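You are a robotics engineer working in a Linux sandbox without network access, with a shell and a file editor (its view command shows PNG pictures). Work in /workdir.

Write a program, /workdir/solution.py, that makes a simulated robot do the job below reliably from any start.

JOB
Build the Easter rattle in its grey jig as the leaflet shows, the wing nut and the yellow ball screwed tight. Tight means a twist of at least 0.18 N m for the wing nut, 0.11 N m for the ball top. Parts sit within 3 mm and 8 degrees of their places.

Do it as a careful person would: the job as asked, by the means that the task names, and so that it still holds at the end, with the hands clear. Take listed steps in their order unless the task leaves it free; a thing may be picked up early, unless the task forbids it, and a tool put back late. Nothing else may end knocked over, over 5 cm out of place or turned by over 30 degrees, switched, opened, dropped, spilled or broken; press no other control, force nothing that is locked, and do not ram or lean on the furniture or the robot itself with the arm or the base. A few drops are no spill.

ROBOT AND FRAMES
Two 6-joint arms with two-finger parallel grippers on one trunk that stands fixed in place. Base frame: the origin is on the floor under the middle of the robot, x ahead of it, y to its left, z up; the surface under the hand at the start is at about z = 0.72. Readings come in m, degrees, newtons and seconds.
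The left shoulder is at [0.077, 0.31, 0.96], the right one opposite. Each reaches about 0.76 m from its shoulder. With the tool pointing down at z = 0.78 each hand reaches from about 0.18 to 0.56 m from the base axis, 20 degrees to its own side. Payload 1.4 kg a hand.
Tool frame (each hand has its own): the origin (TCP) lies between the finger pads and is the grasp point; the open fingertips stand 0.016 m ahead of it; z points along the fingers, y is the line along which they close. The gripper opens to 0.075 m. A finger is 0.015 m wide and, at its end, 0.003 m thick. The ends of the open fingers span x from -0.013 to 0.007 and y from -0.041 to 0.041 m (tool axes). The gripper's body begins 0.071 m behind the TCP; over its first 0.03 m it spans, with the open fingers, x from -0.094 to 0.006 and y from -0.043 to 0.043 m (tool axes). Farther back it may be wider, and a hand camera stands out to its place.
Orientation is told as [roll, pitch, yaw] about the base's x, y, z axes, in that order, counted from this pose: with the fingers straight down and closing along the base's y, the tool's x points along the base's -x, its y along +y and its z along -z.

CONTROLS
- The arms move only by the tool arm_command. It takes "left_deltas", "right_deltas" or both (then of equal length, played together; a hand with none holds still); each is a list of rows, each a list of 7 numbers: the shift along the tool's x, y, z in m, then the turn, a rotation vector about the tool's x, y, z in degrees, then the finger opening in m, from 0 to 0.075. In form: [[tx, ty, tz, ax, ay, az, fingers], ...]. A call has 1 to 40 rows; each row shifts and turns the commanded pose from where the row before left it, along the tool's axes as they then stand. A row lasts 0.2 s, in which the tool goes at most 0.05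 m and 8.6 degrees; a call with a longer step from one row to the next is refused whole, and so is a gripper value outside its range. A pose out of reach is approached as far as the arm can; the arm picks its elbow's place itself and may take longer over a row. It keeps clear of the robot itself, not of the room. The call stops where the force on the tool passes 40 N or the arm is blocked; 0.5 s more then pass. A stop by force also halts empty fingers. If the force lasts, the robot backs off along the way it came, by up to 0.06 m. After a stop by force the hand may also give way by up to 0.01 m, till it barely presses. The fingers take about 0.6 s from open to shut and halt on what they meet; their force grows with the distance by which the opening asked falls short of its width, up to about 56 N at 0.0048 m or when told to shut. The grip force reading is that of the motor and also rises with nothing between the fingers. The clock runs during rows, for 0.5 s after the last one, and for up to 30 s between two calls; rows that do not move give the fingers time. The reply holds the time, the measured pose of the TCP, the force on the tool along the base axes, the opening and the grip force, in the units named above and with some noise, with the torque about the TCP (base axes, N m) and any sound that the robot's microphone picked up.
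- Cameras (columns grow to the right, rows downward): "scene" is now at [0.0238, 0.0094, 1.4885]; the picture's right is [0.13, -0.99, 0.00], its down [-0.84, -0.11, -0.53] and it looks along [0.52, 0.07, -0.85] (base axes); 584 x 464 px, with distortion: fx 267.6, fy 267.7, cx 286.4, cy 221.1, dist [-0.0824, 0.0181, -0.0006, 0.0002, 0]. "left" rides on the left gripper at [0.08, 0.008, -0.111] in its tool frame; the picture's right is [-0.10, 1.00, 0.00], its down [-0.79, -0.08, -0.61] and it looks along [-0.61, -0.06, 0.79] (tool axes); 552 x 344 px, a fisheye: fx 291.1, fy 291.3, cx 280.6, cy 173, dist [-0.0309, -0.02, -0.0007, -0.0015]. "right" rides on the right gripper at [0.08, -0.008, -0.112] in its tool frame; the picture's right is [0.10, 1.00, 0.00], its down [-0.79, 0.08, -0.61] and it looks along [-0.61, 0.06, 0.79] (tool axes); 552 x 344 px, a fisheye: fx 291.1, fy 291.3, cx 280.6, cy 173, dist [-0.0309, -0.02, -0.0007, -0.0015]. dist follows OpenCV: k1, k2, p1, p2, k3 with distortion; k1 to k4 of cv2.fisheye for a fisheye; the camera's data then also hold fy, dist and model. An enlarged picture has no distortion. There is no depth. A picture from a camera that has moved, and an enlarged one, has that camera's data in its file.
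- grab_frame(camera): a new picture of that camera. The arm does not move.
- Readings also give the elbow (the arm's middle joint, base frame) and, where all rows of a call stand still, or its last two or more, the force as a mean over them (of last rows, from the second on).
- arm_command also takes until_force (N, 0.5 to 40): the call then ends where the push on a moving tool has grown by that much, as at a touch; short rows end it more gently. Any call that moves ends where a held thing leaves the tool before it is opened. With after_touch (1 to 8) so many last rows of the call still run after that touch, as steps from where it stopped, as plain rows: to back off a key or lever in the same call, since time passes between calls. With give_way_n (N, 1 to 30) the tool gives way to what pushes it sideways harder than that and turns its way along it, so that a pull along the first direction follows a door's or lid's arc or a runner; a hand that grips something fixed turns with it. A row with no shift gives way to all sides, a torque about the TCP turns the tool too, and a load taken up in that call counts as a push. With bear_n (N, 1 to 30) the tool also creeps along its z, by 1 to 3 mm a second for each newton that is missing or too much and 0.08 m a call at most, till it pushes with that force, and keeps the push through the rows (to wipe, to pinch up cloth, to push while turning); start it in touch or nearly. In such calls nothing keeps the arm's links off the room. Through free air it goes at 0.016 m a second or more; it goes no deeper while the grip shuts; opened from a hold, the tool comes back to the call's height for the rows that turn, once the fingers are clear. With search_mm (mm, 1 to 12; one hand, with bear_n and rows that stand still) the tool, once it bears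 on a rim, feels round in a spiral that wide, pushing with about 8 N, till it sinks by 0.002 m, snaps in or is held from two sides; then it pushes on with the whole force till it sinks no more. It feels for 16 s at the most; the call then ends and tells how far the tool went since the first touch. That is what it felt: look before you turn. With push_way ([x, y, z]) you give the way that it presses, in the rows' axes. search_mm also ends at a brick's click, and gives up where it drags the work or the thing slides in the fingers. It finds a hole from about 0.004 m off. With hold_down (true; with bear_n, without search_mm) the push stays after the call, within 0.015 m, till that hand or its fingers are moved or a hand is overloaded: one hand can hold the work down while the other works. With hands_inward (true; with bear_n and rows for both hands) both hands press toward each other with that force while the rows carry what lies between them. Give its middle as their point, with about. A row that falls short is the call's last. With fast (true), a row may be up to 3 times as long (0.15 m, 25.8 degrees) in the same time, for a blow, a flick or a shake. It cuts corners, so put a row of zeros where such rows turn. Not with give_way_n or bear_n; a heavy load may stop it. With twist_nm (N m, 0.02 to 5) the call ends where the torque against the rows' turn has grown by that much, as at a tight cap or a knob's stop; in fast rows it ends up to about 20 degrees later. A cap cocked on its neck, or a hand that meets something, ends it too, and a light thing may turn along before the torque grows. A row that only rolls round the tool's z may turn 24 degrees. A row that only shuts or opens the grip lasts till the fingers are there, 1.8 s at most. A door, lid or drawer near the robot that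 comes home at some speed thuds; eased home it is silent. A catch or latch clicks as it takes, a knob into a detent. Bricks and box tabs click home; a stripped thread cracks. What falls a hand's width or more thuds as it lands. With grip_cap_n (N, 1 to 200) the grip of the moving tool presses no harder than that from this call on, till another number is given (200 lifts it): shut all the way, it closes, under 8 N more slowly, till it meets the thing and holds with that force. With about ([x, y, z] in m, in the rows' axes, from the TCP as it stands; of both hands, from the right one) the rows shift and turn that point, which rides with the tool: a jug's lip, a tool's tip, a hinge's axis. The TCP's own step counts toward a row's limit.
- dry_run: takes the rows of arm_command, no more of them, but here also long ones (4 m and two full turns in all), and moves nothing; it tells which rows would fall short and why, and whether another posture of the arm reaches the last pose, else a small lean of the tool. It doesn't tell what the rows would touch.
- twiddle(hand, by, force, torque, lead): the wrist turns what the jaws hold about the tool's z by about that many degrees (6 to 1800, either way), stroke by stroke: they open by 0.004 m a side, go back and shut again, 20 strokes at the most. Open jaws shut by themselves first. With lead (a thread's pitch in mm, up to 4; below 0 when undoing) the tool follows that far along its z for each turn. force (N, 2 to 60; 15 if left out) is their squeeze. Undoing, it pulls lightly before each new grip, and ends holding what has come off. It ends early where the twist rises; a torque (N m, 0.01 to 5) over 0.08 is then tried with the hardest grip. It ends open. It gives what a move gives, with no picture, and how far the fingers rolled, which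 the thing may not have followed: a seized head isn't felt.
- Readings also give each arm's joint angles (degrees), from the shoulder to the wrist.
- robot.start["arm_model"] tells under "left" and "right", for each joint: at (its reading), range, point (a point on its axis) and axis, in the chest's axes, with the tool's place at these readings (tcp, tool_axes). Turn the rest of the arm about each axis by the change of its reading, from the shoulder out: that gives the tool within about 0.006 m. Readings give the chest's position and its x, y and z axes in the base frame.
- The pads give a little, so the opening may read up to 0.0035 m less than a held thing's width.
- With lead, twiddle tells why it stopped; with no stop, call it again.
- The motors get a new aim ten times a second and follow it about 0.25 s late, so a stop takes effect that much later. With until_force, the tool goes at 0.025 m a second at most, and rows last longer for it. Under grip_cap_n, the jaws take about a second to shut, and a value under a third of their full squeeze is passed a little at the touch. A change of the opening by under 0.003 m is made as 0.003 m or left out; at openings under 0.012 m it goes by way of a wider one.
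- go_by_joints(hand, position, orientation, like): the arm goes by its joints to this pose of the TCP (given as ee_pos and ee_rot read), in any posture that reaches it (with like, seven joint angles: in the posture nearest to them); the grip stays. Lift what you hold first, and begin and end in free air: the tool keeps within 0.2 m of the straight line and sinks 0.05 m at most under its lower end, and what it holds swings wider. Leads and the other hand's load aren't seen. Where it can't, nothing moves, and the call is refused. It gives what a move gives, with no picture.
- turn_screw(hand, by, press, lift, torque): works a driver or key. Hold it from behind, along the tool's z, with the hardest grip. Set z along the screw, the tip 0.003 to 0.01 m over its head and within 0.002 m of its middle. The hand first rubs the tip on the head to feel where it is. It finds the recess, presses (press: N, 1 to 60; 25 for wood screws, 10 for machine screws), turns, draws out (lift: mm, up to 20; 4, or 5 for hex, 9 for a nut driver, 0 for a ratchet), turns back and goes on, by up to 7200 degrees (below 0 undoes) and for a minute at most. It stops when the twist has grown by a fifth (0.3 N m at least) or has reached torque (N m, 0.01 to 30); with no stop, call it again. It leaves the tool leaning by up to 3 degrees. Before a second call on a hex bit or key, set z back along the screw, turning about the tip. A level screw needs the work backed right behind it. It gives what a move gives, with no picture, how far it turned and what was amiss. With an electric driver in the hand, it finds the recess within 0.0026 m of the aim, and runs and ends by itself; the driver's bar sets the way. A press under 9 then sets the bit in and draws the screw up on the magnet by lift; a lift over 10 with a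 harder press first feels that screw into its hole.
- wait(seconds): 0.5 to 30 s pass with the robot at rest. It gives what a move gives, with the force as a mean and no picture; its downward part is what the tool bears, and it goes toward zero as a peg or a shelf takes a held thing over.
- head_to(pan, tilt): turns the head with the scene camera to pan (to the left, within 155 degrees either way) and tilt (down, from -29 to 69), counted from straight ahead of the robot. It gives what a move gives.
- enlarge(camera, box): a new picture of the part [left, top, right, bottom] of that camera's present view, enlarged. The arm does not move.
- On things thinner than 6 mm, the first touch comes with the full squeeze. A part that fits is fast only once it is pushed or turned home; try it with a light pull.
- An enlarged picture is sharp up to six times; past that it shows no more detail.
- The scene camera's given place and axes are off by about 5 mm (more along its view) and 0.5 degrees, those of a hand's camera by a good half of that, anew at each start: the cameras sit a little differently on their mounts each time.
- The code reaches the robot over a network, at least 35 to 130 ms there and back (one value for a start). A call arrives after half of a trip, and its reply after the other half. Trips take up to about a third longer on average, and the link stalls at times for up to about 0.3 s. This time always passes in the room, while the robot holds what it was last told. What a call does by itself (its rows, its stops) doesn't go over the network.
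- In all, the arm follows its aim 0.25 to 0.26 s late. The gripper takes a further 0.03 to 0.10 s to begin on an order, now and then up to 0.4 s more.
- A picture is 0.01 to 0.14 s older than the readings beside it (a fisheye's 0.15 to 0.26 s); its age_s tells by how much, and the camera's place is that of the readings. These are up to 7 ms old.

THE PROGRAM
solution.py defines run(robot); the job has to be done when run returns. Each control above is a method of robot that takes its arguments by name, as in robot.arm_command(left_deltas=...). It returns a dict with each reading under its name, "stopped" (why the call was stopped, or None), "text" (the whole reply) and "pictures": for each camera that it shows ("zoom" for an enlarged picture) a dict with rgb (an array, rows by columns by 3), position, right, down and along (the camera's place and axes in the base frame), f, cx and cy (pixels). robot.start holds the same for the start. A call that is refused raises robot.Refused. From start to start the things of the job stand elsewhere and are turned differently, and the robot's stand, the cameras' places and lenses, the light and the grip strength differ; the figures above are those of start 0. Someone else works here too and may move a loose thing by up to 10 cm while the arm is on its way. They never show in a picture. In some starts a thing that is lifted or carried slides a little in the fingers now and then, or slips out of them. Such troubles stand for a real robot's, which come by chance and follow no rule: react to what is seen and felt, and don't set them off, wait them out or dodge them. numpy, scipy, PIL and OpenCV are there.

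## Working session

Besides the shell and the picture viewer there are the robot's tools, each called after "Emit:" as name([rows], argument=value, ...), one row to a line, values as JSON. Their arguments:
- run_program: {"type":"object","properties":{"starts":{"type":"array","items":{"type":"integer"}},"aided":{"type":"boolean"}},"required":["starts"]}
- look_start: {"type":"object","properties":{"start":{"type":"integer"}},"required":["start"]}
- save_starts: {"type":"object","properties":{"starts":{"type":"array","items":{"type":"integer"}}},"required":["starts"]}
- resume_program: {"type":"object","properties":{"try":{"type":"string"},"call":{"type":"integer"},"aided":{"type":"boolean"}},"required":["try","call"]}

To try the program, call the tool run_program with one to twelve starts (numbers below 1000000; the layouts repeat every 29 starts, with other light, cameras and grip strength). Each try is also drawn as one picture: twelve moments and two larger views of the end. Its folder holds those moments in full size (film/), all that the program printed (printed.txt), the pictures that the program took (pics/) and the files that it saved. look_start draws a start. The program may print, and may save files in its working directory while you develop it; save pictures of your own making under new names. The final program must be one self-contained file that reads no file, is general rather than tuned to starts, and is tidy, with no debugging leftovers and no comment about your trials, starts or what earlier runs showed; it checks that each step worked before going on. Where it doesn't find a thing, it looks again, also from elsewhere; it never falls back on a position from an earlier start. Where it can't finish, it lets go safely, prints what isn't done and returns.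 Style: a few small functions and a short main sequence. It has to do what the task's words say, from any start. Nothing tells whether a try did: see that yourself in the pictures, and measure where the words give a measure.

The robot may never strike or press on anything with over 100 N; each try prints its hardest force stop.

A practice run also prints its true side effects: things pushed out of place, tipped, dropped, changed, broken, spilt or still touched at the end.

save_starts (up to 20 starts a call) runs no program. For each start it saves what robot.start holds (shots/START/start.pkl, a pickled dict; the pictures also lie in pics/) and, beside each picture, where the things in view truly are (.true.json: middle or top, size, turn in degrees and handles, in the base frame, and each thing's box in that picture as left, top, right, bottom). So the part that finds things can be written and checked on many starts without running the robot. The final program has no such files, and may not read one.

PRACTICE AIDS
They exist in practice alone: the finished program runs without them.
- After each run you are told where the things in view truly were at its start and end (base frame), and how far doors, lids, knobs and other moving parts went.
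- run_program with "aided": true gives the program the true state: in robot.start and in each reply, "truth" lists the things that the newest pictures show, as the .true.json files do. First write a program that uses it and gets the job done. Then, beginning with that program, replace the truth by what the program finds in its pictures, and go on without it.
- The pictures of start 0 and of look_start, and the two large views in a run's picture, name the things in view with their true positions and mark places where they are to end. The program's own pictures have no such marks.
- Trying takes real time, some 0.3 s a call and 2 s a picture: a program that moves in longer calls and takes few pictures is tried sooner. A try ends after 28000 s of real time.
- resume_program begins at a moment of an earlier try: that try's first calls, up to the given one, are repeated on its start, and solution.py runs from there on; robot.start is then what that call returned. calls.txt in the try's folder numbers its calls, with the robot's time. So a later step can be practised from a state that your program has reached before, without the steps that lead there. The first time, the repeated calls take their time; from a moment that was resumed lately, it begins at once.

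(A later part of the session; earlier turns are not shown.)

```bash
cd /workdir; cat src/a_geometry.py
```

```text
"""Build the Easter rattle in its jig with two arms.

Every part has an edge model. The head camera finds the parts, the hand cameras
measure them and the arms' own errors, and a planner picks a grasp that reaches
both the part and its place, by way of the table where one grasp cannot.
"""
import contextlib
import functools
import itertools

import cv2
import numpy as np
from scipy.linalg import block_diag
from scipy.spatial.transform import Rotation

TABLE = 0.72
inv, norm = np.linalg.inv, np.linalg.norm


class Trouble(Exception):
    """A step did not work."""


# ---------------------------------------------------------------- poses

def rot(v):
    return Rotation.from_rotvec(np.array(v, float)).as_matrix()


def rotvec(R):
    return Rotation.from_matrix(np.array(R)).as_rotvec()


def rx(degrees):
    return rot(np.multiply.outer(np.radians(degrees), [1, 0, 0]))


def ry(degrees):
    return rot(np.multiply.outer(np.radians(degrees), [0, 1, 0]))


def rz(degrees):
    return rot(np.multiply.outer(np.radians(degrees), [0, 0, 1]))


def pose(p=(0, 0, 0), R=np.eye(3)):
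    T = np.zeros(np.broadcast_shapes(np.shape(p)[:-1], R.shape[:-2]) + (4, 4))
    T[..., :3, :3], T[..., :3, 3], T[..., 3, 3] = R, p, 1
    return T


def up(height):
    return pose([0, 0, height])


def apply(T, points):
    return np.asarray(points) @ T[:3, :3].T + T[:3, 3]


def yaw(T):
    return np.degrees(np.arctan2(T[1, 0], T[0, 0]))


def dot(a, b):
    return (a * b).sum(-1)


def unit(v):
    return v / np.maximum(norm(v, axis=-1, keepdims=True), 1e-12)


def twist(T):
    return np.r_[T[:3, 3], rotvec(T[:3, :3])]


def untwist(d):
    return pose(d[:3], rot(d[3:]))


def adjoint(T):
    """Carries a small shift and turn from the frame T into the frame that T is given in."""
    R = T[:3, :3]
    return np.block([[R, np.cross(T[:3, 3], R.T).T], [np.zeros((3, 3)), R]])


def doubt(mm, degrees):
    """The covariance of a pose with these standard errors."""
    return np.diag(np.r_[np.broadcast_to(mm, 3) / 1000, np.radians(np.broadcast_to(degrees, 3))] ** 2)


# ---------------------------------------------------------------- shapes (drawn in mm)

SIDEWAYS = np.array([[0, 0, 1], [1, 0, 0], [0, 1, 0]], float)
FACING = rx(90)


def circle(r, x=0, y=0, n=24):
    a = np.arange(n) * 2 * np.pi / n
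    return np.c_[x + r * np.cos(a), y + r * np.sin(a)]


def oblong(x0, x1, y0, y1, r=0):
    if not r:
        return np.array([[x1, y1], [x0, y1], [x0, y0], [x1, y0]], float)
    arcs = circle(r, n=16)[np.add.outer(4 * np.arange(4), np.arange(5)) % 16]
    return (oblong(x0 + r, x1 - r, y0 + r, y1 - r)[:, None] + arcs).reshape(-1, 2)


def square(width, r=0):
    return oblong(-width / 2, width / 2, -width / 2, width / 2, r)


def loft(levels, hole=False, R=np.eye(3), rounding=0):
    """Edges, triangles and triangle signs of a body through (outline, height) levels."""
    a = np.array([np.c_[xy, np.full(len(xy), z)] for xy, z in levels]) @ R.T / 1000
    b = np.roll(a, -1, 1)
    sign = -1 if hole else 1
    side = sign * unit(np.cross(b[1:] - a[:-1], a[1:] - b[:-1]))
    cap = np.tile(R[:, 2], (1, a.shape[1], 1))
    faces = np.concatenate([-cap, side, cap])
    edges = np.concatenate([np.stack([a, b, faces[:-1], faces[1:], (faces[:-1] + faces[1:]) * rounding / 1000], 2),
                            np.stack([a[:-1], a[1:], np.roll(side, 1, 1), side, 0 * side], 2)])
    tris = [np.stack([a[:-1], b[:-1], b[1:], side], 2), np.stack([a[:-1], b[1:], a[1:], side], 2)]
    signs = [np.ones(2 * side[..., 0].size)]
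    for k, normal in ((0, -cap[0]), (-1, cap[0])):
        mid = np.tile(a[k].mean(0), (a.shape[1], 1))
        tris.append(np.stack([mid, a[k], b[k], normal], 1))
        signs.append(sign * np.sign(np.cross(a[k] - mid, b[k] - mid) @ R[:, 2]))
    return edges.reshape(-1, 5, 3), np.concatenate([t.reshape(-1, 4, 3) for t in tris]), np.concatenate(signs)


def prism(xy, z0, z1, **more):
    return loft([(xy, z0), (xy, z1)], **more)


def turned(profile, x=0, y=0, n=24):
    return loft([(circle(r, x, y, n), z) for r, z in profile])


def bore(r, x, y, depth):
    return prism(circle(r, x, y), 0, depth, hole=True)


def decal(xy, z):
    """A painted outline on an upward face."""
    edges = prism(xy, z - 1, z)[0][len(xy):2 * len(xy)]
    edges[:, 2] = 0
    return edges, np.zeros((0, 4, 3)), np.zeros(0)


class Shape:
    """Edges are (start, end, normal, normal, way from the axis of their rounding), triangles (three corners, normal)."""

    def __init__(self, *lofts, creases=True):
        self.edges, self.tris, self.signs = (np.concatenate(x) for x in zip(*lofts))
        self.sharp = creases & ((self.edges[:, 2] * self.edges[:, 3]).sum(1) < 0.8)
        self.corners = self.edges[:, 0]
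        self.middle = (self.corners.min(0) + self.corners.max(0)) / 2
        self.size, self.length = norm(np.ptp(self.corners, axis=0)), np.ptp(self.corners[:, 0])

    def placed(self, T):
        """Edges, triangles and signs in another frame."""
        edges, tris = self.edges @ T[:3, :3].T, self.tris @ T[:3, :3].T
        edges[:, :2] += T[:3, 3]
        tris[:, :3] += T[:3, 3]
        return edges, tris, self.signs

    @functools.lru_cache(None)
    def cloud(self, gap):
        """Points all over the surface, about a gap apart."""
        points = []
        for tri in self.tris[self.signs > 0, :3]:
            n = int(norm(tri - np.roll(tri, 1, 0), axis=1).max() / gap * 1.5) + 1
            i, j = np.triu_indices(n + 1)
            points.append(np.c_[i, j - i, n - j] @ tri / n)
        return thin(np.concatenate(points), gap)


def thin(points, gap):
    """One point of each cell of a grid; the outermost is kept."""
    points = points[np.argsort(-norm(points - points.mean(0), axis=1))]
    return points[np.unique(np.floor(points / gap) @ [1, 1e4, 1e8], return_index=True)[1]]


def part_shapes():
    pillar = [[28.85, 7.6], [28.85, 85.9], [20.6, 85.9], [20.6, 80.3]]
    rails = [[65, 0], [65, 14], [53.5, 14], [53.5, 5]]
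    pillar, rails = (np.r_[half, np.multiply(half[::-1], [-1, 1])] for half in (pillar, rails))
    wing = [[6.7, 2.2], [14.9, 6.7], [16, 8.1], [16.6, 14.5], [16.1, 16.7], [13.4, 18], [10.2, 18], [8.5, 16.8], [5.1, 9]]
    tooth = np.array([[12.76, -2.5], [21.9, -1.92], [21.9, 1.92], [12.76, 2.5]])
    rim = oblong(120, 180, -20, 20, 3)
    slotted = np.vstack([rim[:10], [[120, 2], [148.15, 2], [148.15, -2], [120, -2]], rim[10:]])
    cheek = prism(oblong(-20, 180, -20, 20, 6), 0, 8, rounding=0.45)
    return dict(
        jig=Shape(prism(oblong(-54.9, 206.4, -40, 40), 0, 7.6), prism(square(55.65), 7.6, 45.65),
                  prism(square(23.4), 7.6, 45.65, hole=True), prism(pillar, 136.4, 166.4, R=SIDEWAYS)),
        rack=Shape(prism(oblong(-110, 110, -45, 45), 0, 30)),
        rest=Shape(prism(rails, -75, 75, R=FACING)),
        handle=Shape(prism(square(22, 3.15), 0, 72, rounding=1), prism(circle(7.5), 72, 80.3),
                     loft([(square(10.05), 80.3), (square(10.05), 104.3), (square(8.1), 105.4)]),
                     turned([(4.5, 105.4), (4.5, 113.4), (3.45, 114.4)]), turned([(2.9, 114.4), (2.9, 124), (2, 125.5)])),
        plain=Shape(cheek, bore(8.15, 0, 0, 8), turned([(2.93, 8), (2.93, 52.8), (2, 54.1)], 166, 0, 16),
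                    *[turned([(2.96, 8), (2.96, 21), (1.85, 22.2)], 134, y, 16) for y in (-11.6, 11.6)]),
        cog=Shape(prism(np.vstack([tooth @ R[:2, :2].T for R in rz(np.arange(22.5, 360, 45))]), 0, 24),
                  prism(square(10.5), 0, 24, hole=True)),
        block=Shape(prism(slotted, 0, 25.5, rounding=0.3), *[bore(3.65, x, y, 25.5) for x, y in ((134, 11.6), (134, -11.6), (166, 0))]),
        reed=Shape(prism(oblong(-65, 65, -1.5, 1.5), 0, 24, rounding=0.15)),
        painted=Shape(cheek, bore(5.2, 0, 0, 8), bore(3.85, 166, 0, 8), *[decal(circle(4.6, x), 8) for x in (43.6, 87.6, 131.9)],
                      decal(oblong(-17.9, 177.9, -17.15, 17.15, 5.9), 8), decal(oblong(-16.7, 176.7, -15.85, 15.85, 4.55), 8)),
        nut=Shape(turned([(7.5, 0), (6, 9.1)]), bore(3.3, 0, 0, 9.1),
                  *[prism(wing, -1.65, 1.65, R=rz(a) @ FACING, rounding=0.3) for a in (0, 180)]),
        ball=Shape(turned([(11, 0), (15, 7), (14.85, 19.9), (8.4, 27.5)]), creases=False))


SHAPES = part_shapes()


@functools.lru_cache(None)
def fingers(width_mm):
    """Both fingers in the tool's frame: (z, far edge, thickness) from the palm to the tips."""
    levels = [(-61, -95.4, 25.5), (-54.7, -95.4, 24.5), (-49, -74, 23.5), (-38, -53.4, 19),
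              (-20, -36.9, 11.4), (-10.1, -28.5, 7.5), (14.5, -6.2, 3.2), (16, -4.2, 2.9)]
    return Shape(*[loft([(oblong(far, 6.8 + (16 - z) / 250,
                                 *sorted(side * (width_mm / 2 + np.array([(10 - z) / 21.4, thick])))), z)
                         for z, far, thick in levels]) for side in (-1, 1)], creases=False)


PALM = Shape(prism(oblong(-90, 7, -45, 45), -88, -61), turned([(30, -205), (30, -88)], -44, n=12),
             prism(oblong(-20, 80, -12, 12), -122, -110), prism(oblong(-17, 8, -20, 20), -161, -136, R=ry(-37.7)))
FOREARM_SHAPE = Shape(prism(square(70), 0, 290))


@functools.lru_cache(None)
def hand_points(width_mm):
    """Points on the hand, and for each the class of clearance it needs: least at the fingertips."""
    jaws = fingers(width_mm).cloud(0.003)
    groups = [jaws[jaws[:, 2] > -0.005], thin(jaws[(jaws[:, 2] <= -0.005) & (jaws[:, 2] > -0.04)], 0.006),
              thin(np.r_[jaws[jaws[:, 2] <= -0.04], PALM.cloud(0.006)], 0.012)]
    return np.concatenate(groups), np.repeat([0, 1, 2], [len(g) for g in groups])


# ---------------------------------------------------------------- kinematics (radians)

SIDES = dict(left=1, right=-1)
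DOWN = np.diag([-1., 1., -1.])
LIMITS = np.radians([[-140, -80, 27, -82, 8, -112], [165, 110, 165, 82, 172, 112]])
WRIST = np.array([-0.044, 0, -0.1663, 1])  # in the tool's frame
UPPER_ARM, FOREARM, ELBOW_BEND = 0.264, np.hypot(0.245, 0.06), np.arctan2(0.06, 0.245)


def joints(side, T):
    """Joint angles for tool poses; out of reach, the arm points at them with its elbow nearly straight."""
    x, z = T[..., :3, 0], T[..., :3, 2]
    wrist = T[..., :3, :] @ WRIST - [0.06, 0.3 * side, 0.96]
    out = unit(wrist * [1, 1, 0])
    across = np.cross([0, 0, 1], out)
    fifth = unit(np.cross(z, across))
    link = np.cross(across, fifth)
    r, h = dot(wrist - 0.074 * link, out) - 0.02, (wrist - 0.074 * link)[..., 2]
    elbow = np.arccos(((r * r + h * h - UPPER_ARM ** 2 - FOREARM ** 2) / (2 * UPPER_ARM * FOREARM)).clip(-1, 0.99))
    q2 = np.arctan2(r, h) - np.arctan2(FOREARM * np.sin(elbow), UPPER_ARM + FOREARM * np.cos(elbow))
    q3 = elbow + ELBOW_BEND
    return np.stack([-side * np.arctan2(out[..., 1], out[..., 0]), q2, q3,
                     np.arctan2(-fifth[..., 2], dot(fifth, out)) - q2 - q3 + np.pi,
                     np.pi / 2 + side * np.arctan2(dot(z, across), dot(z, link)),
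                     side * np.arctan2(dot(x, np.cross(z, fifth)), -dot(x, fifth))], -1)


def chain(side, q):
    """The tool's pose, and a point and the axis of each joint."""
    points = np.array([[.06, 0, -.04], [.08, 0, 0], [.08, 0, .264], [.325, 0, .324], [.325, 0, .25], [.325, 0, .25]])
    points = points + [0, 0.3 * side, 0.96]
    axes = np.array([[0, 0, -side], [0, 1, 0], [0, 1, 0], [0, 1, 0], [side, 0, 0], [0, 0, side]], float)
    T = np.eye(4)
    for k, R in enumerate(rot(axes * (q - np.radians([0, 0, 90, 90, 90, 0]))[:, None])):
        step = pose(points[k] - R @ points[k], R)
        points[k], axes[k], T = apply(T, points[k]), T[:3, :3] @ axes[k], T @ step
    return T @ pose([0.281, 0.3 * side, 1.0437], DOWN), points, axes


def slack(side, T):
    """How many degrees tool poses keep from the nearest joint limit; below zero they are out of reach."""
    q = joints(side, T)
    return np.degrees(np.minimum(q - LIMITS[0], LIMITS[1] - q).min(-1))
```

```bash
cd /workdir; cat src/b_vision.py
```

```text
# ---------------------------------------------------------------- measuring in pictures

RANDOM = np.random.default_rng(0)
LEAST_MATCH = dict(handle=0.33, plain=0.45, painted=0.52)  # of a thing's edges, for it to count as seen; else 0.4


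class Body:
    """A rigid thing or a camera with its believed pose: in the room, or riding on an arm's tool."""

    def __init__(self, shape, local, arm=None, name=''):
        self.shape, self.local, self.arm, self.name = shape, local, arm, name
        self.middle = pose(shape.middle) if shape else np.eye(4)

    @property
    def T(self):
        return self.arm.tool @ self.local if self.arm else self.local

    @property
    def centre(self):
        return self.T @ self.middle

    def correct(self, d):
        self.local = self.local @ self.middle @ untwist(d) @ inv(self.middle)

    def moved(self, d):
        twin = Body(self.shape, self.T, name=self.name)
        twin.middle = self.middle
        twin.correct(d)
        return twin

    def motion(self):
        return adjoint(self.centre)


class Belief:
    """A Kalman filter over the errors of all poses and of the arms' readings."""

    def __init__(self):
        self.P, self.rows = np.zeros((0, 0)), {}

    def enrol(self, member, cov):
        self.rows[member] = slice(len(self.P), len(self.P) + len(cov))
        self.P = block_diag(self.P, cov)

    def loosen(self, member, cov):
        self.P[self.rows[member], self.rows[member]] += cov

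    def motion(self, body):
        """How the errors move a body in the room."""
        A = np.zeros((6, len(self.P)))
        for member in (body, getattr(body, 'arm', None)):
            if member in self.rows:
                A[:, self.rows[member]] = member.motion()
        return A

    def place(self, body, T, cov, arm, like):
        """Put a body at T, in the room or on an arm. It shares the error of the body `like`, plus cov."""
        if body not in self.rows:
            self.enrol(body, cov)
        A, k = self.motion(like) - self.motion(arm), self.rows[body]
        body.arm, body.local = arm, inv(arm.tool) @ T if arm else T
        A = adjoint(inv(body.centre)) @ A
        shared = A @ self.P
        self.P[k], self.P[:, k] = shared, shared.T
        self.P[k, k] = shared @ A.T + cov

    def measure(self, view, body, others, drifts=(0,), fixed=()):
        """Learn from a body's edges in a picture. Tells whether the body was seen; None if it is hidden.

        The body may have moved by the first covariance in drifts, or by a later one if that fits clearly better.
        The edges of bodies fixed to it help to find it.
        """
        A = adjoint(inv(body.centre)) @ (self.motion(body) - self.motion(view.camera))
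        S = A @ self.P @ A.T + (doubt(0.8, 0.5) if fixed else doubt(0.12, 0.12))
        whole = body.moved(np.zeros(6))
        if fixed:
            whole.shape = Shape(*[b.shape.placed(inv(body.T) @ b.T) for b in (body, *fixed)])
        others = [b for b in others if b not in (body, *fixed)]
        if len(outline(view, whole, others)[0]) < 20:
            return None
        fits = [locate(view, whole, S + drifts[0], others)]
        fits += [locate(view, whole, S + drift, others) for drift in drifts[1:] if fits[0][0] < 0.75]
        best = np.argmax([fit[0] - 0.1 * k for k, fit in enumerate(fits)])
        score, d, information = fits[best]
        seen = score > LEAST_MATCH.get(body.name, 0.4) + 0.08 * best
        NOTE(body, fits, best, seen)
        if body in self.rows:
            self.loosen(body, drifts[best if seen else 0])
        if not seen:
            return False
        W = inv(S + drifts[best])
        gain = self.P @ A.T
        step = gain @ W @ d
        self.P = self.P - gain @ (W - W @ inv(W + information) @ W) @ gain.T
        self.P = (self.P + self.P.T) / 2
        for member, k in self.rows.items():
            member.correct(step[k])
        return True


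def gradients(rgb, blur):
    image = rgb.astype(np.float32)
    grey = image.mean(2, keepdims=True)
    gain = np.float32(140 / np.percentile(grey[::4, ::4], 75).clip(70, 200))
    image = cv2.GaussianBlur(2 * image - grey, (0, 0), blur) * gain
    return [cv2.Sobel(image, cv2.CV_32F, *order, ksize=3, scale=1 / 8) for order in ((1, 0), (0, 1))]


def shrunk(image, k):
    return cv2.resize(image, None, fx=1 / k, fy=1 / k, interpolation=cv2.INTER_AREA)


class View:
    """Enlarged pictures of one camera, stitched into one."""

    def __init__(self, pictures, camera):
        self.camera, self.f, self.maps = camera, np.mean([p['f'] for p in pictures]), {}
        corners = np.array([(np.array([(0, 0), p['rgb'].shape[1::-1]]) - (p['cx'], p['cy'])) * self.f / p['f']
                            for p in pictures])
        self.c = -corners.min((0, 1))
        self.size = np.round(corners.max((0, 1)) + self.c).astype(int)
        self.rgb = np.zeros((*self.size[::-1], 3), np.uint8)
        for p, (corner, _) in zip(pictures, corners):
            cv2.warpAffine(p['rgb'], np.c_[np.eye(2) * self.f / p['f'], corner + self.c], tuple(self.size), self.rgb,
                           cv2.INTER_CUBIC, cv2.BORDER_TRANSPARENT)
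        self.grad = gradients(self.rgb, 1.0)

    def pixels(self, X):
        P = apply(inv(self.camera.T), X)
        return self.f * P[..., :2] / np.maximum(P[..., 2:], 1e-3) + self.c

    def on_level(self, pixel, z):
        T = self.camera.T
        ray = T[:3, :3] @ np.r_[(pixel - self.c) / self.f, 1]
        return T[:3, 3] + ray * (z - T[2, 3]) / ray[2]

    def edge_maps(self, k):
        """How clearly an edge of each of eight directions shows in the picture shrunk k times."""
        if k not in self.maps:
            gx, gy = gradients(shrunk(self.rgb, k), 0.6)
            s = np.array([norm(gx * np.cos(a) + gy * np.sin(a), axis=2) for a in np.arange(8) * np.pi / 8])
            s = np.maximum(s - 1.5 * np.roll(s, 4, 0), 0)
            self.maps[k] = np.float32(s / (s + 8))
        return self.maps[k]


def hidden(eye, X, bodies):
    """Which of the points X the bodies hide from the eye."""
    out = np.zeros(len(X), bool)
    for body in bodies:
        shape, back = body.shape, inv(body.T)
        origin = apply(back, eye)
        rays = apply(back, X) - origin
        far = norm(rays, axis=1)
        near = np.flatnonzero(~out & (norm(np.cross(rays, shape.middle - origin), axis=1) < far * shape.size / 2))
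        if len(near):
            tris = shape.tris[:, :3] - origin
            depth = (tris[:, 0] * shape.tris[:, 3]).sum(1)
            front = depth < 0
            tris, rays = tris[front], np.float32(rays[near] * (1 - 0.0006 / far[near, None]))
            walls = unit(np.sign(np.linalg.det(tris))[:, None, None] * np.cross(tris, np.roll(tris, -1, 1)))
            hit = rays @ np.float32(shape.tris[front, 3].T) < np.float32(depth[front])
            for k in range(3):
                hit &= rays @ np.float32(walls[:, k].T) > 0
            out[near] = hit @ np.float32(shape.signs[front]) > 0.5
    return out


def outline(view, body, others, gap=5.0):
    """Points on a body's visible edges: their places, and their pixels and normals in the picture."""
    eye, (start, end, first, second, corner) = view.camera.T[:3, 3], body.shape.edges.swapaxes(0, 1)
    sight = apply(inv(body.T), eye) - start
    one, two = dot(sight, first)[:, None], dot(sight, second)[:, None]
    rim = (one > 0) != (two > 0)
    rounded = dot(corner, first)[:, None] * unit(np.where(rim, abs(two) * first + abs(one) * second, corner)) - corner
    ends = apply(body.T, np.stack([start + rounded, end + rounded], 1)[rim[:, 0] | body.shape.sharp & (one[:, 0] > 0)])
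    depth = apply(inv(view.camera.T), ends)[..., 2].clip(0.03)
    length = norm(np.cross(ends[:, 1] - ends[:, 0], unit(ends.mean(1) - eye)), axis=1) * view.f / depth.mean(1)
    total = np.r_[0, np.cumsum(length)]
    at = np.arange(gap / 2, total[-1], gap)
    k = np.searchsorted(total, at) - 1
    along, share = ends[k, 1] - ends[k, 0], (at - total[k]) / length[k]
    X = ends[k, 0] + along * (share / (share + (1 - share) * depth[k, 1] / depth[k, 0]))[:, None]
    uv = view.pixels(X)
    keep = np.flatnonzero(((uv > 5) & (uv < view.size - 6)).all(1))
    keep = keep[~hidden(eye, X[keep], [body, *others])]
    return X[keep], uv[keep], unit(view.pixels(X[keep] + along[keep] / 100) - uv[keep]) @ [[0, 1], [-1, 0]]


def edge_offsets(view, uv, normal, reach):
    """Offsets along the normals at which the picture shows edges, and how clear these are."""
    steps = np.arange(-reach, reach + 1, dtype=np.float32)
    gx = gy = 0
    for aside in (-1.5, 0, 1.5):
        at = np.float32((uv + aside * normal[:, ::-1] * [1, -1])[:, None] + steps[:, None] * normal[:, None])
        gx, gy = (s + cv2.remap(g, at, None, cv2.INTER_LINEAR) / 3 for s, g in zip((gx, gy), view.grad))
    nx, ny = normal[:, 0, None, None], normal[:, 1, None, None]
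    across, along = norm(gx * nx + gy * ny, axis=2), norm(gx * ny - gy * nx, axis=2)
    a, b, c = across[:, :-2], across[:, 1:-1], across[:, 2:]
    clear = np.maximum(b - 2 * along[:, 1:-1] - 1, 0) * ((b > a) & (b >= c))
    return steps[1:-1] + (0.5 * (a - c) / np.minimum(a - 2 * b + c, -1e-6)).clip(-0.5, 0.5), clear / (clear + 5)


def leverage(view, body, X, normal):
    """Pixels that each edge point goes along its normal for a shift and turn of the body."""
    P = apply(inv(view.camera.T), X)
    g = np.c_[normal, -(normal * P[:, :2]).sum(1) / P[:, 2]] * view.f / P[:, 2:]
    g = g @ view.camera.T[:3, :3].T @ body.T[:3, :3]
    return np.c_[g, np.cross(apply(inv(body.centre), X), g)]


def slide(view, body, others, reach, k):
    """Slide a body's outline over the picture shrunk k times: the best score and its shift in pixels."""
    X, uv, normal = outline(view, body, others, 3.0 * k)
    r = int(reach / k) + 1
    score = np.zeros((2 * r + 1, 2 * r + 1), np.float32)
    directions = np.round(np.arctan2(normal[:, 1], normal[:, 0]) * 8 / np.pi).astype(int) % 8
    for b, (u, v) in zip(directions, np.round((uv + 0.5) / k - 0.5).astype(int)):
        patch = view.edge_maps(k)[b, max(v - r, 0):v + r + 1, max(u - r, 0):u + r + 1]
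        top, left = max(r - v, 0), max(r - u, 0)
        score[top:top + patch.shape[0], left:left + patch.shape[1]] += patch
    v, u = np.unravel_index(score.argmax(), score.shape)
    return score.max() / (len(X) + 5), k * np.array([u - r, v - r])


def align(view, body, S, others, d, blurs):
    """Refine the body's displacement d: how well its edges of all directions match, d, and the information gained."""
    W = inv(S)
    for blur in blurs:
        moved = body.moved(d)
        X, uv, normal = outline(view, moved, others)
        if len(X) < 12:
            return 0.0, d, 0 * W
        J, step = leverage(view, moved, X, normal), np.zeros(6)
        at, clear = edge_offsets(view, uv, normal, int(2.5 * blur) + 2)
        for _ in range(5):
            near = np.exp(-0.5 * ((at - (J @ step)[:, None]) / blur) ** 2)
            p = clear * near / ((clear * near).sum(1, keepdims=True) + 0.15) / (2 * blur ** 2)
            information = J.T @ (J * p.sum(1)[:, None])
            step = np.linalg.solve(information + W, J.T @ (p * at).sum(1) - W @ d)
        d = d + step
    match = (np.minimum(2 * clear, 1) * near).max(1)
    found, expected = (np.linalg.det(normal.T * m @ normal + 3 * np.mean(m) * np.eye(2)) for m in (match, 1))
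    return np.sqrt(found / expected) - 0.003 * d @ W @ d, d, information


def locate(view, body, S, others):
    """Find a body that is off its believed pose by the covariance S, from several first guesses."""
    X, uv, normal = outline(view, body, others)
    if len(X) < 12:
        return 0.0, np.zeros(6), np.zeros((6, 6))
    J = leverage(view, body, X, normal)
    spread = np.sqrt(np.percentile((J @ S * J).sum(1), 90))
    guesses = [(np.zeros(6), (3, 2, 1.5, 1.2))]
    if spread > 2:
        k, slid = int(np.clip(np.sqrt(spread), 2, 6)), []
        pull = np.linalg.solve(J.T @ J + inv(S), J.T @ normal)
        for d in [np.zeros(6), *RANDOM.multivariate_normal(np.zeros(6), S, int(min(2 * spread, 30)))]:
            score, shift = slide(view, body.moved(d), others, 3.5 * spread, k)
            slid.append((score, d + pull @ shift))
        guesses += [(d, (1.5 * k, k, 2, 1.5, 1.2, 1.2)) for _, d in sorted(slid, key=lambda s: -s[0])[:3]]
    return max((align(view, body, S, others, *guess) for guess in guesses), key=lambda fit: fit[0])


# ---------------------------------------------------------------- finding things on the table

COLOURS = dict(  # hue, saturation and value, the table being white
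    jig=((170, .05, .2), (270, .45, .95)), rack=((14, .3, .12), (30, .8, .65)), rest=((14, .35, .08), (30, 1, .5)),
    handle=((25, .42, .25), (37, .8, 1)), plain=((28, .33, .55), (42, .68, 1.3)), cog=((12, .5, .08), (32, 1, .95)),
    block=((95, .3, .08), (155, 1, .8)), reed=((29, .3, .35), (46, .8, 1.2)), painted=((-15, .6, .4), (12, 1, 1.4)),
    nut=((32, .45, .2), (50, 1, 1.1)), ball=((36, .65, .55), (54, 1, 1.4)))
UPRIGHT = np.eye(3)
ATTITUDES = dict(  # the ways in which a thing may lie, the usual one first
    handle=[FACING, UPRIGHT], cog=[UPRIGHT, FACING], block=[UPRIGHT, FACING], reed=[UPRIGHT, FACING],
    nut=[*FACING @ rz([0, 20, -20]), UPRIGHT, rx(120)], ball=[UPRIGHT, FACING, rx(180)])


def resting(shape, R, xy, z=TABLE):
    """The pose of a thing turned by R that rests at height z with its middle over xy."""
    return pose(np.r_[xy[:2] - R[:2] @ shape.middle, z - (shape.corners @ R[2]).min()], R)


def level_doubt(T, mm, degrees):
    """The covariance, in the frame T, of errors given along the room's axes."""
    turn = block_diag(T[:3, :3], T[:3, :3])
    return turn.T @ doubt(mm, degrees) @ turn


def silhouette(view, body, k):
    """A body's silhouette in the picture shrunk k times, and where its corner lies."""
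    tris = (view.pixels(apply(body.T, body.shape.tris[body.shape.signs > 0, :3])) + 0.5) / k - 0.5
    tris = tris.clip(-view.size, 2 * view.size)
    corner = np.floor(tris.min((0, 1))).astype(int) - 4
    tris = np.int32(np.round((tris - corner) * 16))
    mask = np.zeros(tris.max((0, 1))[::-1] // 16 + 6, np.uint8)
    for tri in tris:
        cv2.fillConvexPoly(mask, tri, 1, cv2.LINE_8, 4)
    return mask, corner


def coloured(view, name, area, known):
    """The pixels over an area of the table that have a thing's colour and show no known thing."""
    free = cv2.fillConvexPoly(np.zeros(view.size[::-1], np.uint8), cv2.convexHull(np.int32(view.pixels(area))), 1)
    white = np.median(view.rgb[::4, ::4][free[::4, ::4] > 0], axis=0)
    hsv = cv2.cvtColor(cv2.GaussianBlur(view.rgb, (0, 0), 0.8) / np.float32(white), cv2.COLOR_RGB2HSV)
    hsv[..., 0] = (hsv[..., 0] + 60) % 360 - 60
    for body in known:
        mask, corner = silhouette(view, body, 1)
        free &= 1 - cv2.warpAffine(cv2.dilate(mask, np.ones((3, 3))), np.c_[np.eye(2), corner], tuple(view.size))
    return np.float32(free & cv2.inRange(hsv, *np.array(COLOURS[name], float)))


def candidates(view, name, turns, z, mask):
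    """Poses at which a thing's silhouette covers the mask, the best first, with their scores."""
    shape = SHAPES[name]
    size = 0.85 * shape.size * view.f / (view.camera.T[2, 3] - z)
    k = 2 if size < 150 else 4
    mask, size = shrunk(mask, k), int(size / k)
    dense, padded, r = cv2.GaussianBlur(mask, (0, 0), size / 6), np.pad(mask, 2 * size), size // 3
    found, peak = [], dense.max()
    for _ in range(4):
        v, u = np.unravel_index(dense.argmax(), dense.shape)
        if dense[v, u] <= 0.15 * peak:
            break
        cv2.circle(dense, (int(u), int(v)), int(0.6 * size), 0, -1)
        for R in turns:
            body = Body(shape, resting(shape, R, view.on_level(k * np.array([u, v]), z + shape.middle[2]), z), name=name)
            if np.ptp(view.pixels(apply(body.T, shape.corners)), axis=0).max() > 1.6 * k * size:
                continue
            inside, corner = silhouette(view, body, k)
            around = cv2.dilate(inside, np.ones((7, 7))) - inside
            (left, top), (rows, columns) = (corner + 2 * size - r).clip(0), np.add(inside.shape, 2 * r)
            score = cv2.matchTemplate(padded[top:top + rows, left:left + columns],
                                      np.float32(inside / inside.sum() - 0.7 * around / around.sum()), cv2.TM_CCORR)
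            shift = k * (np.array(np.unravel_index(score.argmax(), score.shape)[::-1]) - r)
            middle = body.centre[:3, 3]
            body.local[:3, 3] += view.on_level(view.pixels(middle) + shift, middle[2]) - middle
            found.append((score.max(), body))
    return sorted(found, key=lambda f: -f[0])
```

```bash
cd /workdir; cat src/c_plan.py src/d_arm.py
```

```text
# ---------------------------------------------------------------- planning grasps

WORK_AREA = np.c_[oblong(-0.46, 0.58, -0.25, 0.2), np.zeros(4)]  # in the jig's frame
SAFE_HEIGHT = TABLE + 0.17
PAD = np.array([0.0025, 0, 0.012])  # the point of the finger pads that is laid on a grip point
MAKESHIFT = 4  # the cost of a grip that is good for carrying a part, but not for fitting it


class Ground:
    """Height maps of what stands on the table, widened for each class of hand points."""
    CLEARANCES = ((2, 0.0008), (2, 0.003), (7, 0.005))  # sideways in mm, upward in m

    def __init__(self, frame, bodies, surroundings=True):
        self.back = pose([0.6, 0.5, 0]) @ inv(frame)
        height = np.zeros((1400, 900), np.float32)
        if surroundings:
            height[1160:, 300:] = 0.14
            height = np.maximum(height, np.float32(np.clip((np.arange(900) - 650) * 0.004, 0, 0.3)))
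        for body in bodies:
            i, j, z = self.cells(self.back @ body.T, body.shape.cloud(0.0012))
            np.maximum.at(height, (i, j), np.float32(z))
        self.taken = height > 0
        self.maps = np.array([cv2.dilate(height, np.ones((2 * r + 1, 2 * r + 1))) + lift for r, lift in self.CLEARANCES])

    @staticmethod
    def cells(T, points):
        x, y, z = np.moveaxis(np.float32(T[..., :3, :3]) @ np.float32(points.T) + np.float32(T[..., :3, 3:]), -2, 0)
        return np.int32(x * 1000).clip(0, 1399), np.int32(y * 1000).clip(0, 899), z

    def room(self, T, points, classes):
        """The least height to spare under points that ride with each of the poses T."""
        i, j, z = self.cells(self.back @ T, points)
        return (z - self.maps[classes, i, j]).min(-1)

    def elbow_room(self, T, points):
        """How far points that ride with the poses T keep from all things, the table's edges and the jig's shadow."""
        free = np.uint8(~self.taken)
        free[:185] = free[:, :280] = free[480:870, 500:] = 0
        return cv2.distanceTransform(free, cv2.DIST_L2, 3)[self.cells(self.back @ T, points)[:2]].min(-1) / 1000

    def admits(self, tools, widths, extra):
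        """Whether the hand is clear at each tool pose, with its jaws wider than the grip by extra (mm)."""
        clear = np.zeros(len(tools), bool)
        for width in np.unique(widths):
            for k in np.array_split(np.flatnonzero(widths == width), len(tools) // 500 + 1):
                clear[k] = self.room(tools[k], *hand_points(min(width + extra, 75))) > 0
        return clear


def grip_points(name):
    """Where to grip a part: (x and z in mm, a turn that takes x to the direction of closing, cost)."""
    faces = [(x, z, rz(90), abs(x - 80) / 40 + max(z - 4, 0) / 5) for x in range(20, 160, 15) for z in (4, 5.7, 7.2)]
    all_round = rz(np.arange(0, 180, 15))
    return dict(
        handle=[(0, z, R, cost) for z, cost in ((36, 1), (50, 0), (58, 0.2), (92, 1.5)) for R in rz([0, 90])],
        plain=faces + [(166, 36, R, MAKESHIFT) for R in all_round],
        cog=[(0, z, R, z / 20) for z in (10, 15, 19) for R in rz(np.arange(22.5, 180, 45))],
        block=[(x, z, rz(90), abs(x - 150) / 20 + z / 20) for x in (138, 150, 162) for z in (12, 18)]
        + [(150, z, rz(0), 2 + z / 20) for z in (12, 18)],
        reed=[(x, z, rz(90), abs(x) / 30 + z / 20) for x in (-45, -30, -15, 0, 15) for z in (12, 17)],
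        painted=faces,
        nut=[(0, z, rz(a), abs(a) / 20 + 1.2 - z / 10) for z in (10, 12) for a in (0, -10, 10, -20, 20)] + [(0, 8, rz(90), 1)]
        + [(0, 8, ry(a), MAKESHIFT + 2 * abs(np.sin(np.radians(2 * a)))) for a in range(15, 180, 15)],
        ball=[(0, z, R, z / 10 - 1.1) for z in (11, 16) for R in all_round])[name]


@functools.lru_cache(None)
def grasps(name):
    """All tool poses in a part's frame that grip it, with their widths in mm and their costs."""
    tools, widths, costs = [], [], []
    for x, z, turn, cost in grip_points(name):
        frame = pose([x / 1000, 0, z / 1000], turn)
        near = apply(inv(frame), SHAPES[name].cloud(0.001))
        span = near[norm(near[:, 1:], axis=1) < 0.005, 0]
        middle, width = apply(frame, [(span.min() + span.max()) / 2, 0, 0]), round(np.ptp(span) * 1000)
        R = np.concatenate([turn @ rz(-90) @ ry(np.arange(0, 360, 5)) @ flip for flip in rz([0, 180])])
        clear = [T for T in pose(middle - R @ PAD, R) if clear_of_itself(name, T, width)]
        tools, widths, costs = tools + clear, widths + [width] * len(clear), costs + [cost] * len(clear)
    return np.array(tools), np.array(widths), np.array(costs, float)


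def clear_of_itself(name, tool, width):
    """Whether a grasp keeps the hand off the rest of the part."""
    x, y, z = apply(inv(tool), SHAPES[name].cloud(0.002)).T * 1000
    in_palm = (z < -55) & (x < 13) & (x > -102) & (abs(y) < 50)
    in_finger = (abs(y) > width / 2 + 2.5) & (abs(y) < width / 2 + 30) & (z < 17) & (x < 8) & (x > z - 23)
    return not (in_palm | in_finger | (norm([x - 87, y, z + 120], axis=0) < 30)).any()


def strain(side, tools):
    """A cost for tool poses that lean far, look level or near a joint limit; infinite out of reach or at the trunk."""
    spare = slack(side, tools)
    lean = np.degrees(np.arccos(-tools[..., 2, 2].clip(-1, 1)))
    backward = np.degrees(np.arcsin(tools[..., 2, 0].clip(0, 1)))
    sight = np.degrees(np.arcsin(tools[..., 2, :3] @ [0.53, 0, -0.84]))
    cost = ((lean - 15) / 30) ** 2 + backward / 20 + np.maximum(20 - sight, 0) / 8
    cost += np.maximum(20 - spare, 0) ** 2 / 80 + np.maximum(8 - spare, 0)
    x, y, z = np.moveaxis(tools[..., :3, :] @ WRIST, -1, 0)
    return np.where((spare > 0) & (lean < 97) & ((x > 0.21) | (abs(y) > 0.17) | (z > 0.93)), cost, np.inf)


def grasp_costs(side, name, poses, ground, among=None):
    """The cost of each grasp for holding a part at all these poses; the first is where the jaws work."""
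    tools, widths, _ = grasps(name)
    cost = np.full(len(tools), np.inf)
    k = np.flatnonzero((poses[0] @ tools)[:, 2, 2] < -0.17) if among is None else among
    cost[k] = np.max([strain(side, T @ tools[k]) for T in poses], axis=0)
    checks = [(poses[0], 6, np.inf), (poses[0], 1, np.inf), *[(T, 16, np.inf) for T in poses[2:]], (poses[0], 12, 1.5)]
    for T, extra, penalty in checks:
        k = np.flatnonzero(np.isfinite(cost))
        cost[k[~ground.admits(T @ tools[k], widths[k], extra)]] += penalty
    return cost


def stopovers(name, jig, ground):
    """Free poses on the table at which a part can be set down, and their costs."""
    shape, count = SHAPES[name], 8000
    turns = [*rx([0, 10, 20, 30]), *ATTITUDES[name][:3]] if name == 'nut' else [UPRIGHT, *ATTITUDES.get(name, [])[:2]]
    turn = RANDOM.integers(len(turns), size=count)
    rests = np.array([resting(shape, R, np.zeros(2), 0) for R in turns])
    places = RANDOM.uniform([-0.4, -0.21, 0], [0.54, 0.1, 0], (count, 3))
    spots = jig @ pose(places, rz(RANDOM.uniform(0, 360, count))) @ rests[turn]
    room = ground.elbow_room(spots, thin(shape.cloud(0.002), 0.012))
    keep = np.flatnonzero(room > 0.012)[:1500]
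    return spots[keep], 3 * np.exp(-room[keep] / 0.03) + 2 * np.arccos(spots[keep, 2, 2].clip(-1, 1))


def best_stopover(name, jig, ground, fetch, deliver):
    """The cheapest (cost, side, grasp, pose) for setting a part down between a grasp of fetch and one of deliver."""
    tools, widths, _ = grasps(name)
    spots, total = stopovers(name, jig, ground)
    bare, ups = Ground(jig, [], surroundings=False), (inv(jig) @ spots)[:, 2].round(4)

    def options(costs):
        """For each spot the best cost, side and grasp."""
        best = np.tile([np.inf, 0, 0], (len(spots), 1))
        for upward, (side, cost) in itertools.product(np.unique(ups, axis=0), costs.items()):
            rows, k = np.flatnonzero((ups == upward).all(1)), np.flatnonzero(np.isfinite(cost))
            k = k[(spots[rows[0]] @ tools[k])[:, 2, 2] < -0.17]
            k = k[bare.admits(spots[rows[0]] @ tools[k], widths[k], 12)]
            k = k[np.argsort(cost[k] + 2 * RANDOM.random(len(k)))[:25]]
            if len(k):
                at = spots[rows, None] @ tools[k]
                sums = cost[k] + np.maximum(strain(side, at), strain(side, up(0.04) @ at))
                found = np.c_[sums.min(1), np.full(len(rows), side), k[sums.argmin(1)]]
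                best[rows] = np.where(found[:, :1] < best[rows, :1], found, best[rows])
        return best

    first, second = options(fetch), options(deliver)
    total = total + first[:, 0] + np.minimum(second[:, 0], 30)
    for n in np.argsort(total)[:np.isfinite(total).sum()]:
        k = np.int32([first[n, 2], second[n, 2]] if np.isfinite(second[n, 0]) else [first[n, 2]])
        if ground.admits(spots[n] @ tools[k], widths[k], 14).all():
            return total[n], int(first[n, 1]), k[0], spots[n]
    return np.inf, 0, 0, None


# ---------------------------------------------------------------- the arms

def tool_reading(reply, name):
    return pose(reply[name + '_ee_pos'], Rotation.from_euler('xyz', reply[name + '_ee_rot'], True).as_matrix() @ DOWN)


def camera_pose(picture):
    return pose(picture['position'], rot(rotvec(np.c_[picture['right'], picture['down'], picture['along']])))


def enlarged(robot, name, camera, points):
    """An enlarged picture of the part of a camera's view that holds these points."""
    lens, P = camera.lens, apply(inv(camera.T), points)
    off_axis = np.arctan2(norm(P[:, :2], axis=1), P[:, 2])[:, None]
    r = off_axis if lens['model'] == 'fisheye' else np.tan(off_axis.clip(0, 1))
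    uv = lens['f'] * unit(P[:, :2]) * r * (1 + lens['dist'][0] * r ** 2 + lens['dist'][1] * r ** 4) + (lens['cx'], lens['cy'])
    size = np.array(lens['rgb'].shape[1::-1])
    lo = uv.min(0).clip(0, size - 60)
    hi = uv.max(0).clip(lo + 60, size)
    return robot.enlarge(camera=name, box=[int(v) for v in (*lo, *hi)])['pictures']['zoom']


def rows_along(aim, poses, opening, stride=0.04):
    """Rows, rounded as the robot rounds them, that lead from the aim through the poses; and the aim at their end."""
    rows = []
    for T in poses:
        d = twist(inv(aim) @ T)
        count = max(int(np.ceil(max(norm(d[:3]) / stride, np.degrees(norm(d[3:])) / 8.2))), 1)
        for left in range(count, 0, -1):
            d = twist(inv(aim) @ T) / left
            shift, turn = d[:3].round(4), np.degrees(d[3:]).round(2)
            rows.append([*shift.tolist(), *turn.tolist(), opening])
            aim = aim @ pose(shift, rot(np.radians(turn)))
    return rows, aim


class Arm:
    """An arm: `aim` is the commanded pose, `read` the reading, and `tool` the believed true pose.

    Its errors are six joint offsets, six joints' give under gravity, and a shift and turn of its base.
    """

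    def __init__(self, robot, name, belief):
        self.robot, self.name, self.side, self.belief = robot, name, SIDES[name], belief
        self.errors, self.opening = np.zeros(16), 0.075
        self.held = self.grasp = self.source = None
        self.reply = robot.start
        self.mount = inv(tool_reading(robot.start, name)) @ camera_pose(robot.start['pictures'][name])
        self.camera = Body(None, self.mount, self)
        self.camera.lens = robot.start['pictures'][name]
        belief.enrol(self.camera, doubt(3.5, 0.3))
        belief.enrol(self, self.first_doubt())
        self.aim = self.read = tool_reading(robot.start, name)
        self.correct(0)

    def first_doubt(self):
        """The joints may be off by degrees, yet over the table the fingertips are off by millimetres only."""
        information = np.diag(np.r_[np.radians([1, 1, 1.3, 2, 2, 2, 0.01, 0.2, 0.3, 0.8, 0.8, 0.8]), [0.003] * 3, 0.005] ** -2)
        for x, y in ((0.35, 0), (0.35, 0.4), (0.52, 0.2)):
            self.read = pose([x, y * self.side, 0.8], ry(-25) @ DOWN)
            self.correct(0)
            shift = (adjoint(pose(-self.read[:3, 3])) @ self.motion())[:3]
            information += shift.T @ shift / 0.01 ** 2
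        return inv(information)

    @property
    def width(self):
        return self.reply[self.name + '_width']

    @property
    def jaws(self):
        return Body(fingers(round(self.width * 1000, 1)), np.eye(4), self, 'fingers')

    @property
    def blinds(self):
        """What of the arm may stand between a camera and the work."""
        ends = apply(self.base, self.points[2:4])
        along = unit(ends[1] - ends[0])
        forearm = pose(ends[0], np.c_[self.axes[3], np.cross(along, self.axes[3]), along])
        return [Body(PALM, self.tool), Body(FOREARM_SHAPE, forearm)]

    @property
    def base(self):
        return pose(self.errors[12:15], rot([0, 0, self.errors[15]]))

    def loads(self, q):
        """The torque of the arm's weight on each joint."""
        T, points, axes = chain(self.side, q)
        places = [points[1], points[1:3].mean(0), points[2:4].mean(0), points[3], points[5], apply(T, [-0.03, 0, -0.1])]
        weights = np.outer([0, 1.4, 1.0, 0.4, 0.4, 0.8], [0, 0, -9.81])
        return np.array([np.cross(places[j:] - points[j], weights[j:]).sum(0) @ axes[j] for j in range(6)])

    def correct(self, d):
        self.errors = self.errors + d
        q = joints(self.side, self.read)
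        self.load = self.loads(q)
        T, self.points, self.axes = chain(self.side, q + self.errors[:6] + self.errors[6:12] * self.load)
        self.tool = self.base @ T @ inv(chain(self.side, q)[0]) @ self.read

    def motion(self):
        turns = np.c_[np.cross(self.points, self.axes), self.axes].T
        return np.c_[turns, turns * self.load, np.eye(6)[:, [0, 1, 2, 5]]]

    def reading_at(self, T):
        """What the arm will read when its tool truly is at T."""
        q = joints(self.side, inv(self.base) @ T)
        return chain(self.side, q - self.errors[:6] - self.errors[6:12] * self.loads(q))[0]

    def distrust(self, amount):
        self.belief.loosen(self, amount * np.diag(np.r_[np.radians([0.1] * 3 + [0.2] * 3), np.zeros(10)] ** 2))

    def note(self, read):
        """Take a new reading; the farther the arm went, the less its errors are known."""
        d = twist(inv(self.read) @ read)
        self.distrust(min(norm(d[:3]) / 0.15 + norm(d[3:]), 1.5) + 0.03)
        self.read = read
        self.correct(0)

    def send(self, aims, stride=0.04):
        """Lead the aim through poses. Where the robot stops or falls short, it aims at where it has got to."""
        rows, aim = rows_along(self.aim, aims, self.opening, stride)
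        rows.append([0] * 6 + [self.opening])
        for k in range(0, len(rows), 40):
            self.reply = self.robot.arm_command(**{self.name + '_deltas': rows[k:k + 40]})
            self.note(tool_reading(self.reply, self.name))
            if self.reply['stopped'] or 'out of reach' in self.reply['text']:
                aim = self.read
                break
        self.aim = aim
        if self.reply['stopped']:
            raise Trouble(f"the {self.name} arm was stopped: {self.reply['stopped']}")

    def follow(self, poses, stride=0.04):
        self.send([self.reading_at(T) for T in poses], stride)

    def go(self, T, stride=0.02):
        """Go in a straight line."""
        d = twist(inv(self.tool) @ T)
        count = int(norm(d[:3]) / 0.02) + 1
        self.follow([self.tool @ untwist(d * k / count) for k in range(1, count + 1)], stride)

    def settle(self, T, within=0.001):
        """Work off what the joints' friction has left of the way to T, unless something bears the hand."""
        lead = np.zeros(3)
        for _ in range(4):
            error = (T - self.tool)[:3, 3]
            if self.reply[self.name + '_ft_force'][2] > 4:
                error[2] = 0
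            if norm(error) < within:
                break
            lead = (lead + 0.7 * error).clip(-0.007, 0.007)
            self.follow([pose(lead) @ T])

    def set_jaws(self, opening):
        self.opening = float(np.clip(opening, 0, 0.075))
        self.send([])

    def riders(self):
        """Points on the hand and on what it holds, in the tool's frame."""
        points = thin(hand_points(75)[0], 0.015)
        return np.r_[points, apply(self.held.local, thin(self.held.shape.cloud(0.002), 0.008))] if self.held else points

    def above(self, T, points):
        """T, raised toward the safe height as far as the arm reaches."""
        need = max(SAFE_HEIGHT - apply(T, points)[:, 2].min(), 0)
        raised = pose(np.outer(np.linspace(0, need, 12), [0, 0, 1])) @ T
        return raised[max(np.cumprod(slack(self.side, raised) > -3).sum() - 1, 0)]

    def travel(self, T, ground):
        """Rise, swing over everything on the table, and come down to T."""
        points = self.riders()
        start, end = self.above(self.tool, points), self.above(T, points)
        a, b = joints(self.side, start), joints(self.side, end)
        share = np.linspace(0, 1, int(np.degrees(abs(b - a).max()) / 6) + 3)
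        for tuck in np.radians([0, 15, 30, 45]):
            path = []
            for q in a + np.outer(share, b - a) + np.outer(np.sin(np.pi * share), [0, -0.6, 1, -0.4, 0, 0]) * tuck:
                while apply(chain(self.side, q)[0], points)[:, 2].min() < SAFE_HEIGHT - 0.001:
                    q[1] -= 0.02
                path.append(chain(self.side, q)[0])
            if ground.room(np.array(path), points, 2).min() > 0.01:
                break
        self.go(start)
        self.follow([*path[:1] * 2, *path, *path[-1:], end])
        lag = twist(inv(self.read) @ self.aim)
        if norm(lag[:3]) > 0.008 or norm(lag[3:]) > 0.03:
            self.aim = self.read
        self.go(T)

    def park(self, pan, ground):
        """Leave the work area and the head camera's view."""
        R = rz(55 * self.side + pan / 2)
        T = pose([0.06, 0.3 * self.side, 0.97] + 0.25 * R[:, 0], R @ DOWN)
        if norm((self.tool - T)[:3, 3]) > 0.04:
            self.travel(T, ground)

    def view(self, points):
        picture = enlarged(self.robot, self.name, self.camera, points)
        self.note(camera_pose(picture) @ inv(self.mount))
        return View([picture], self.camera)
```

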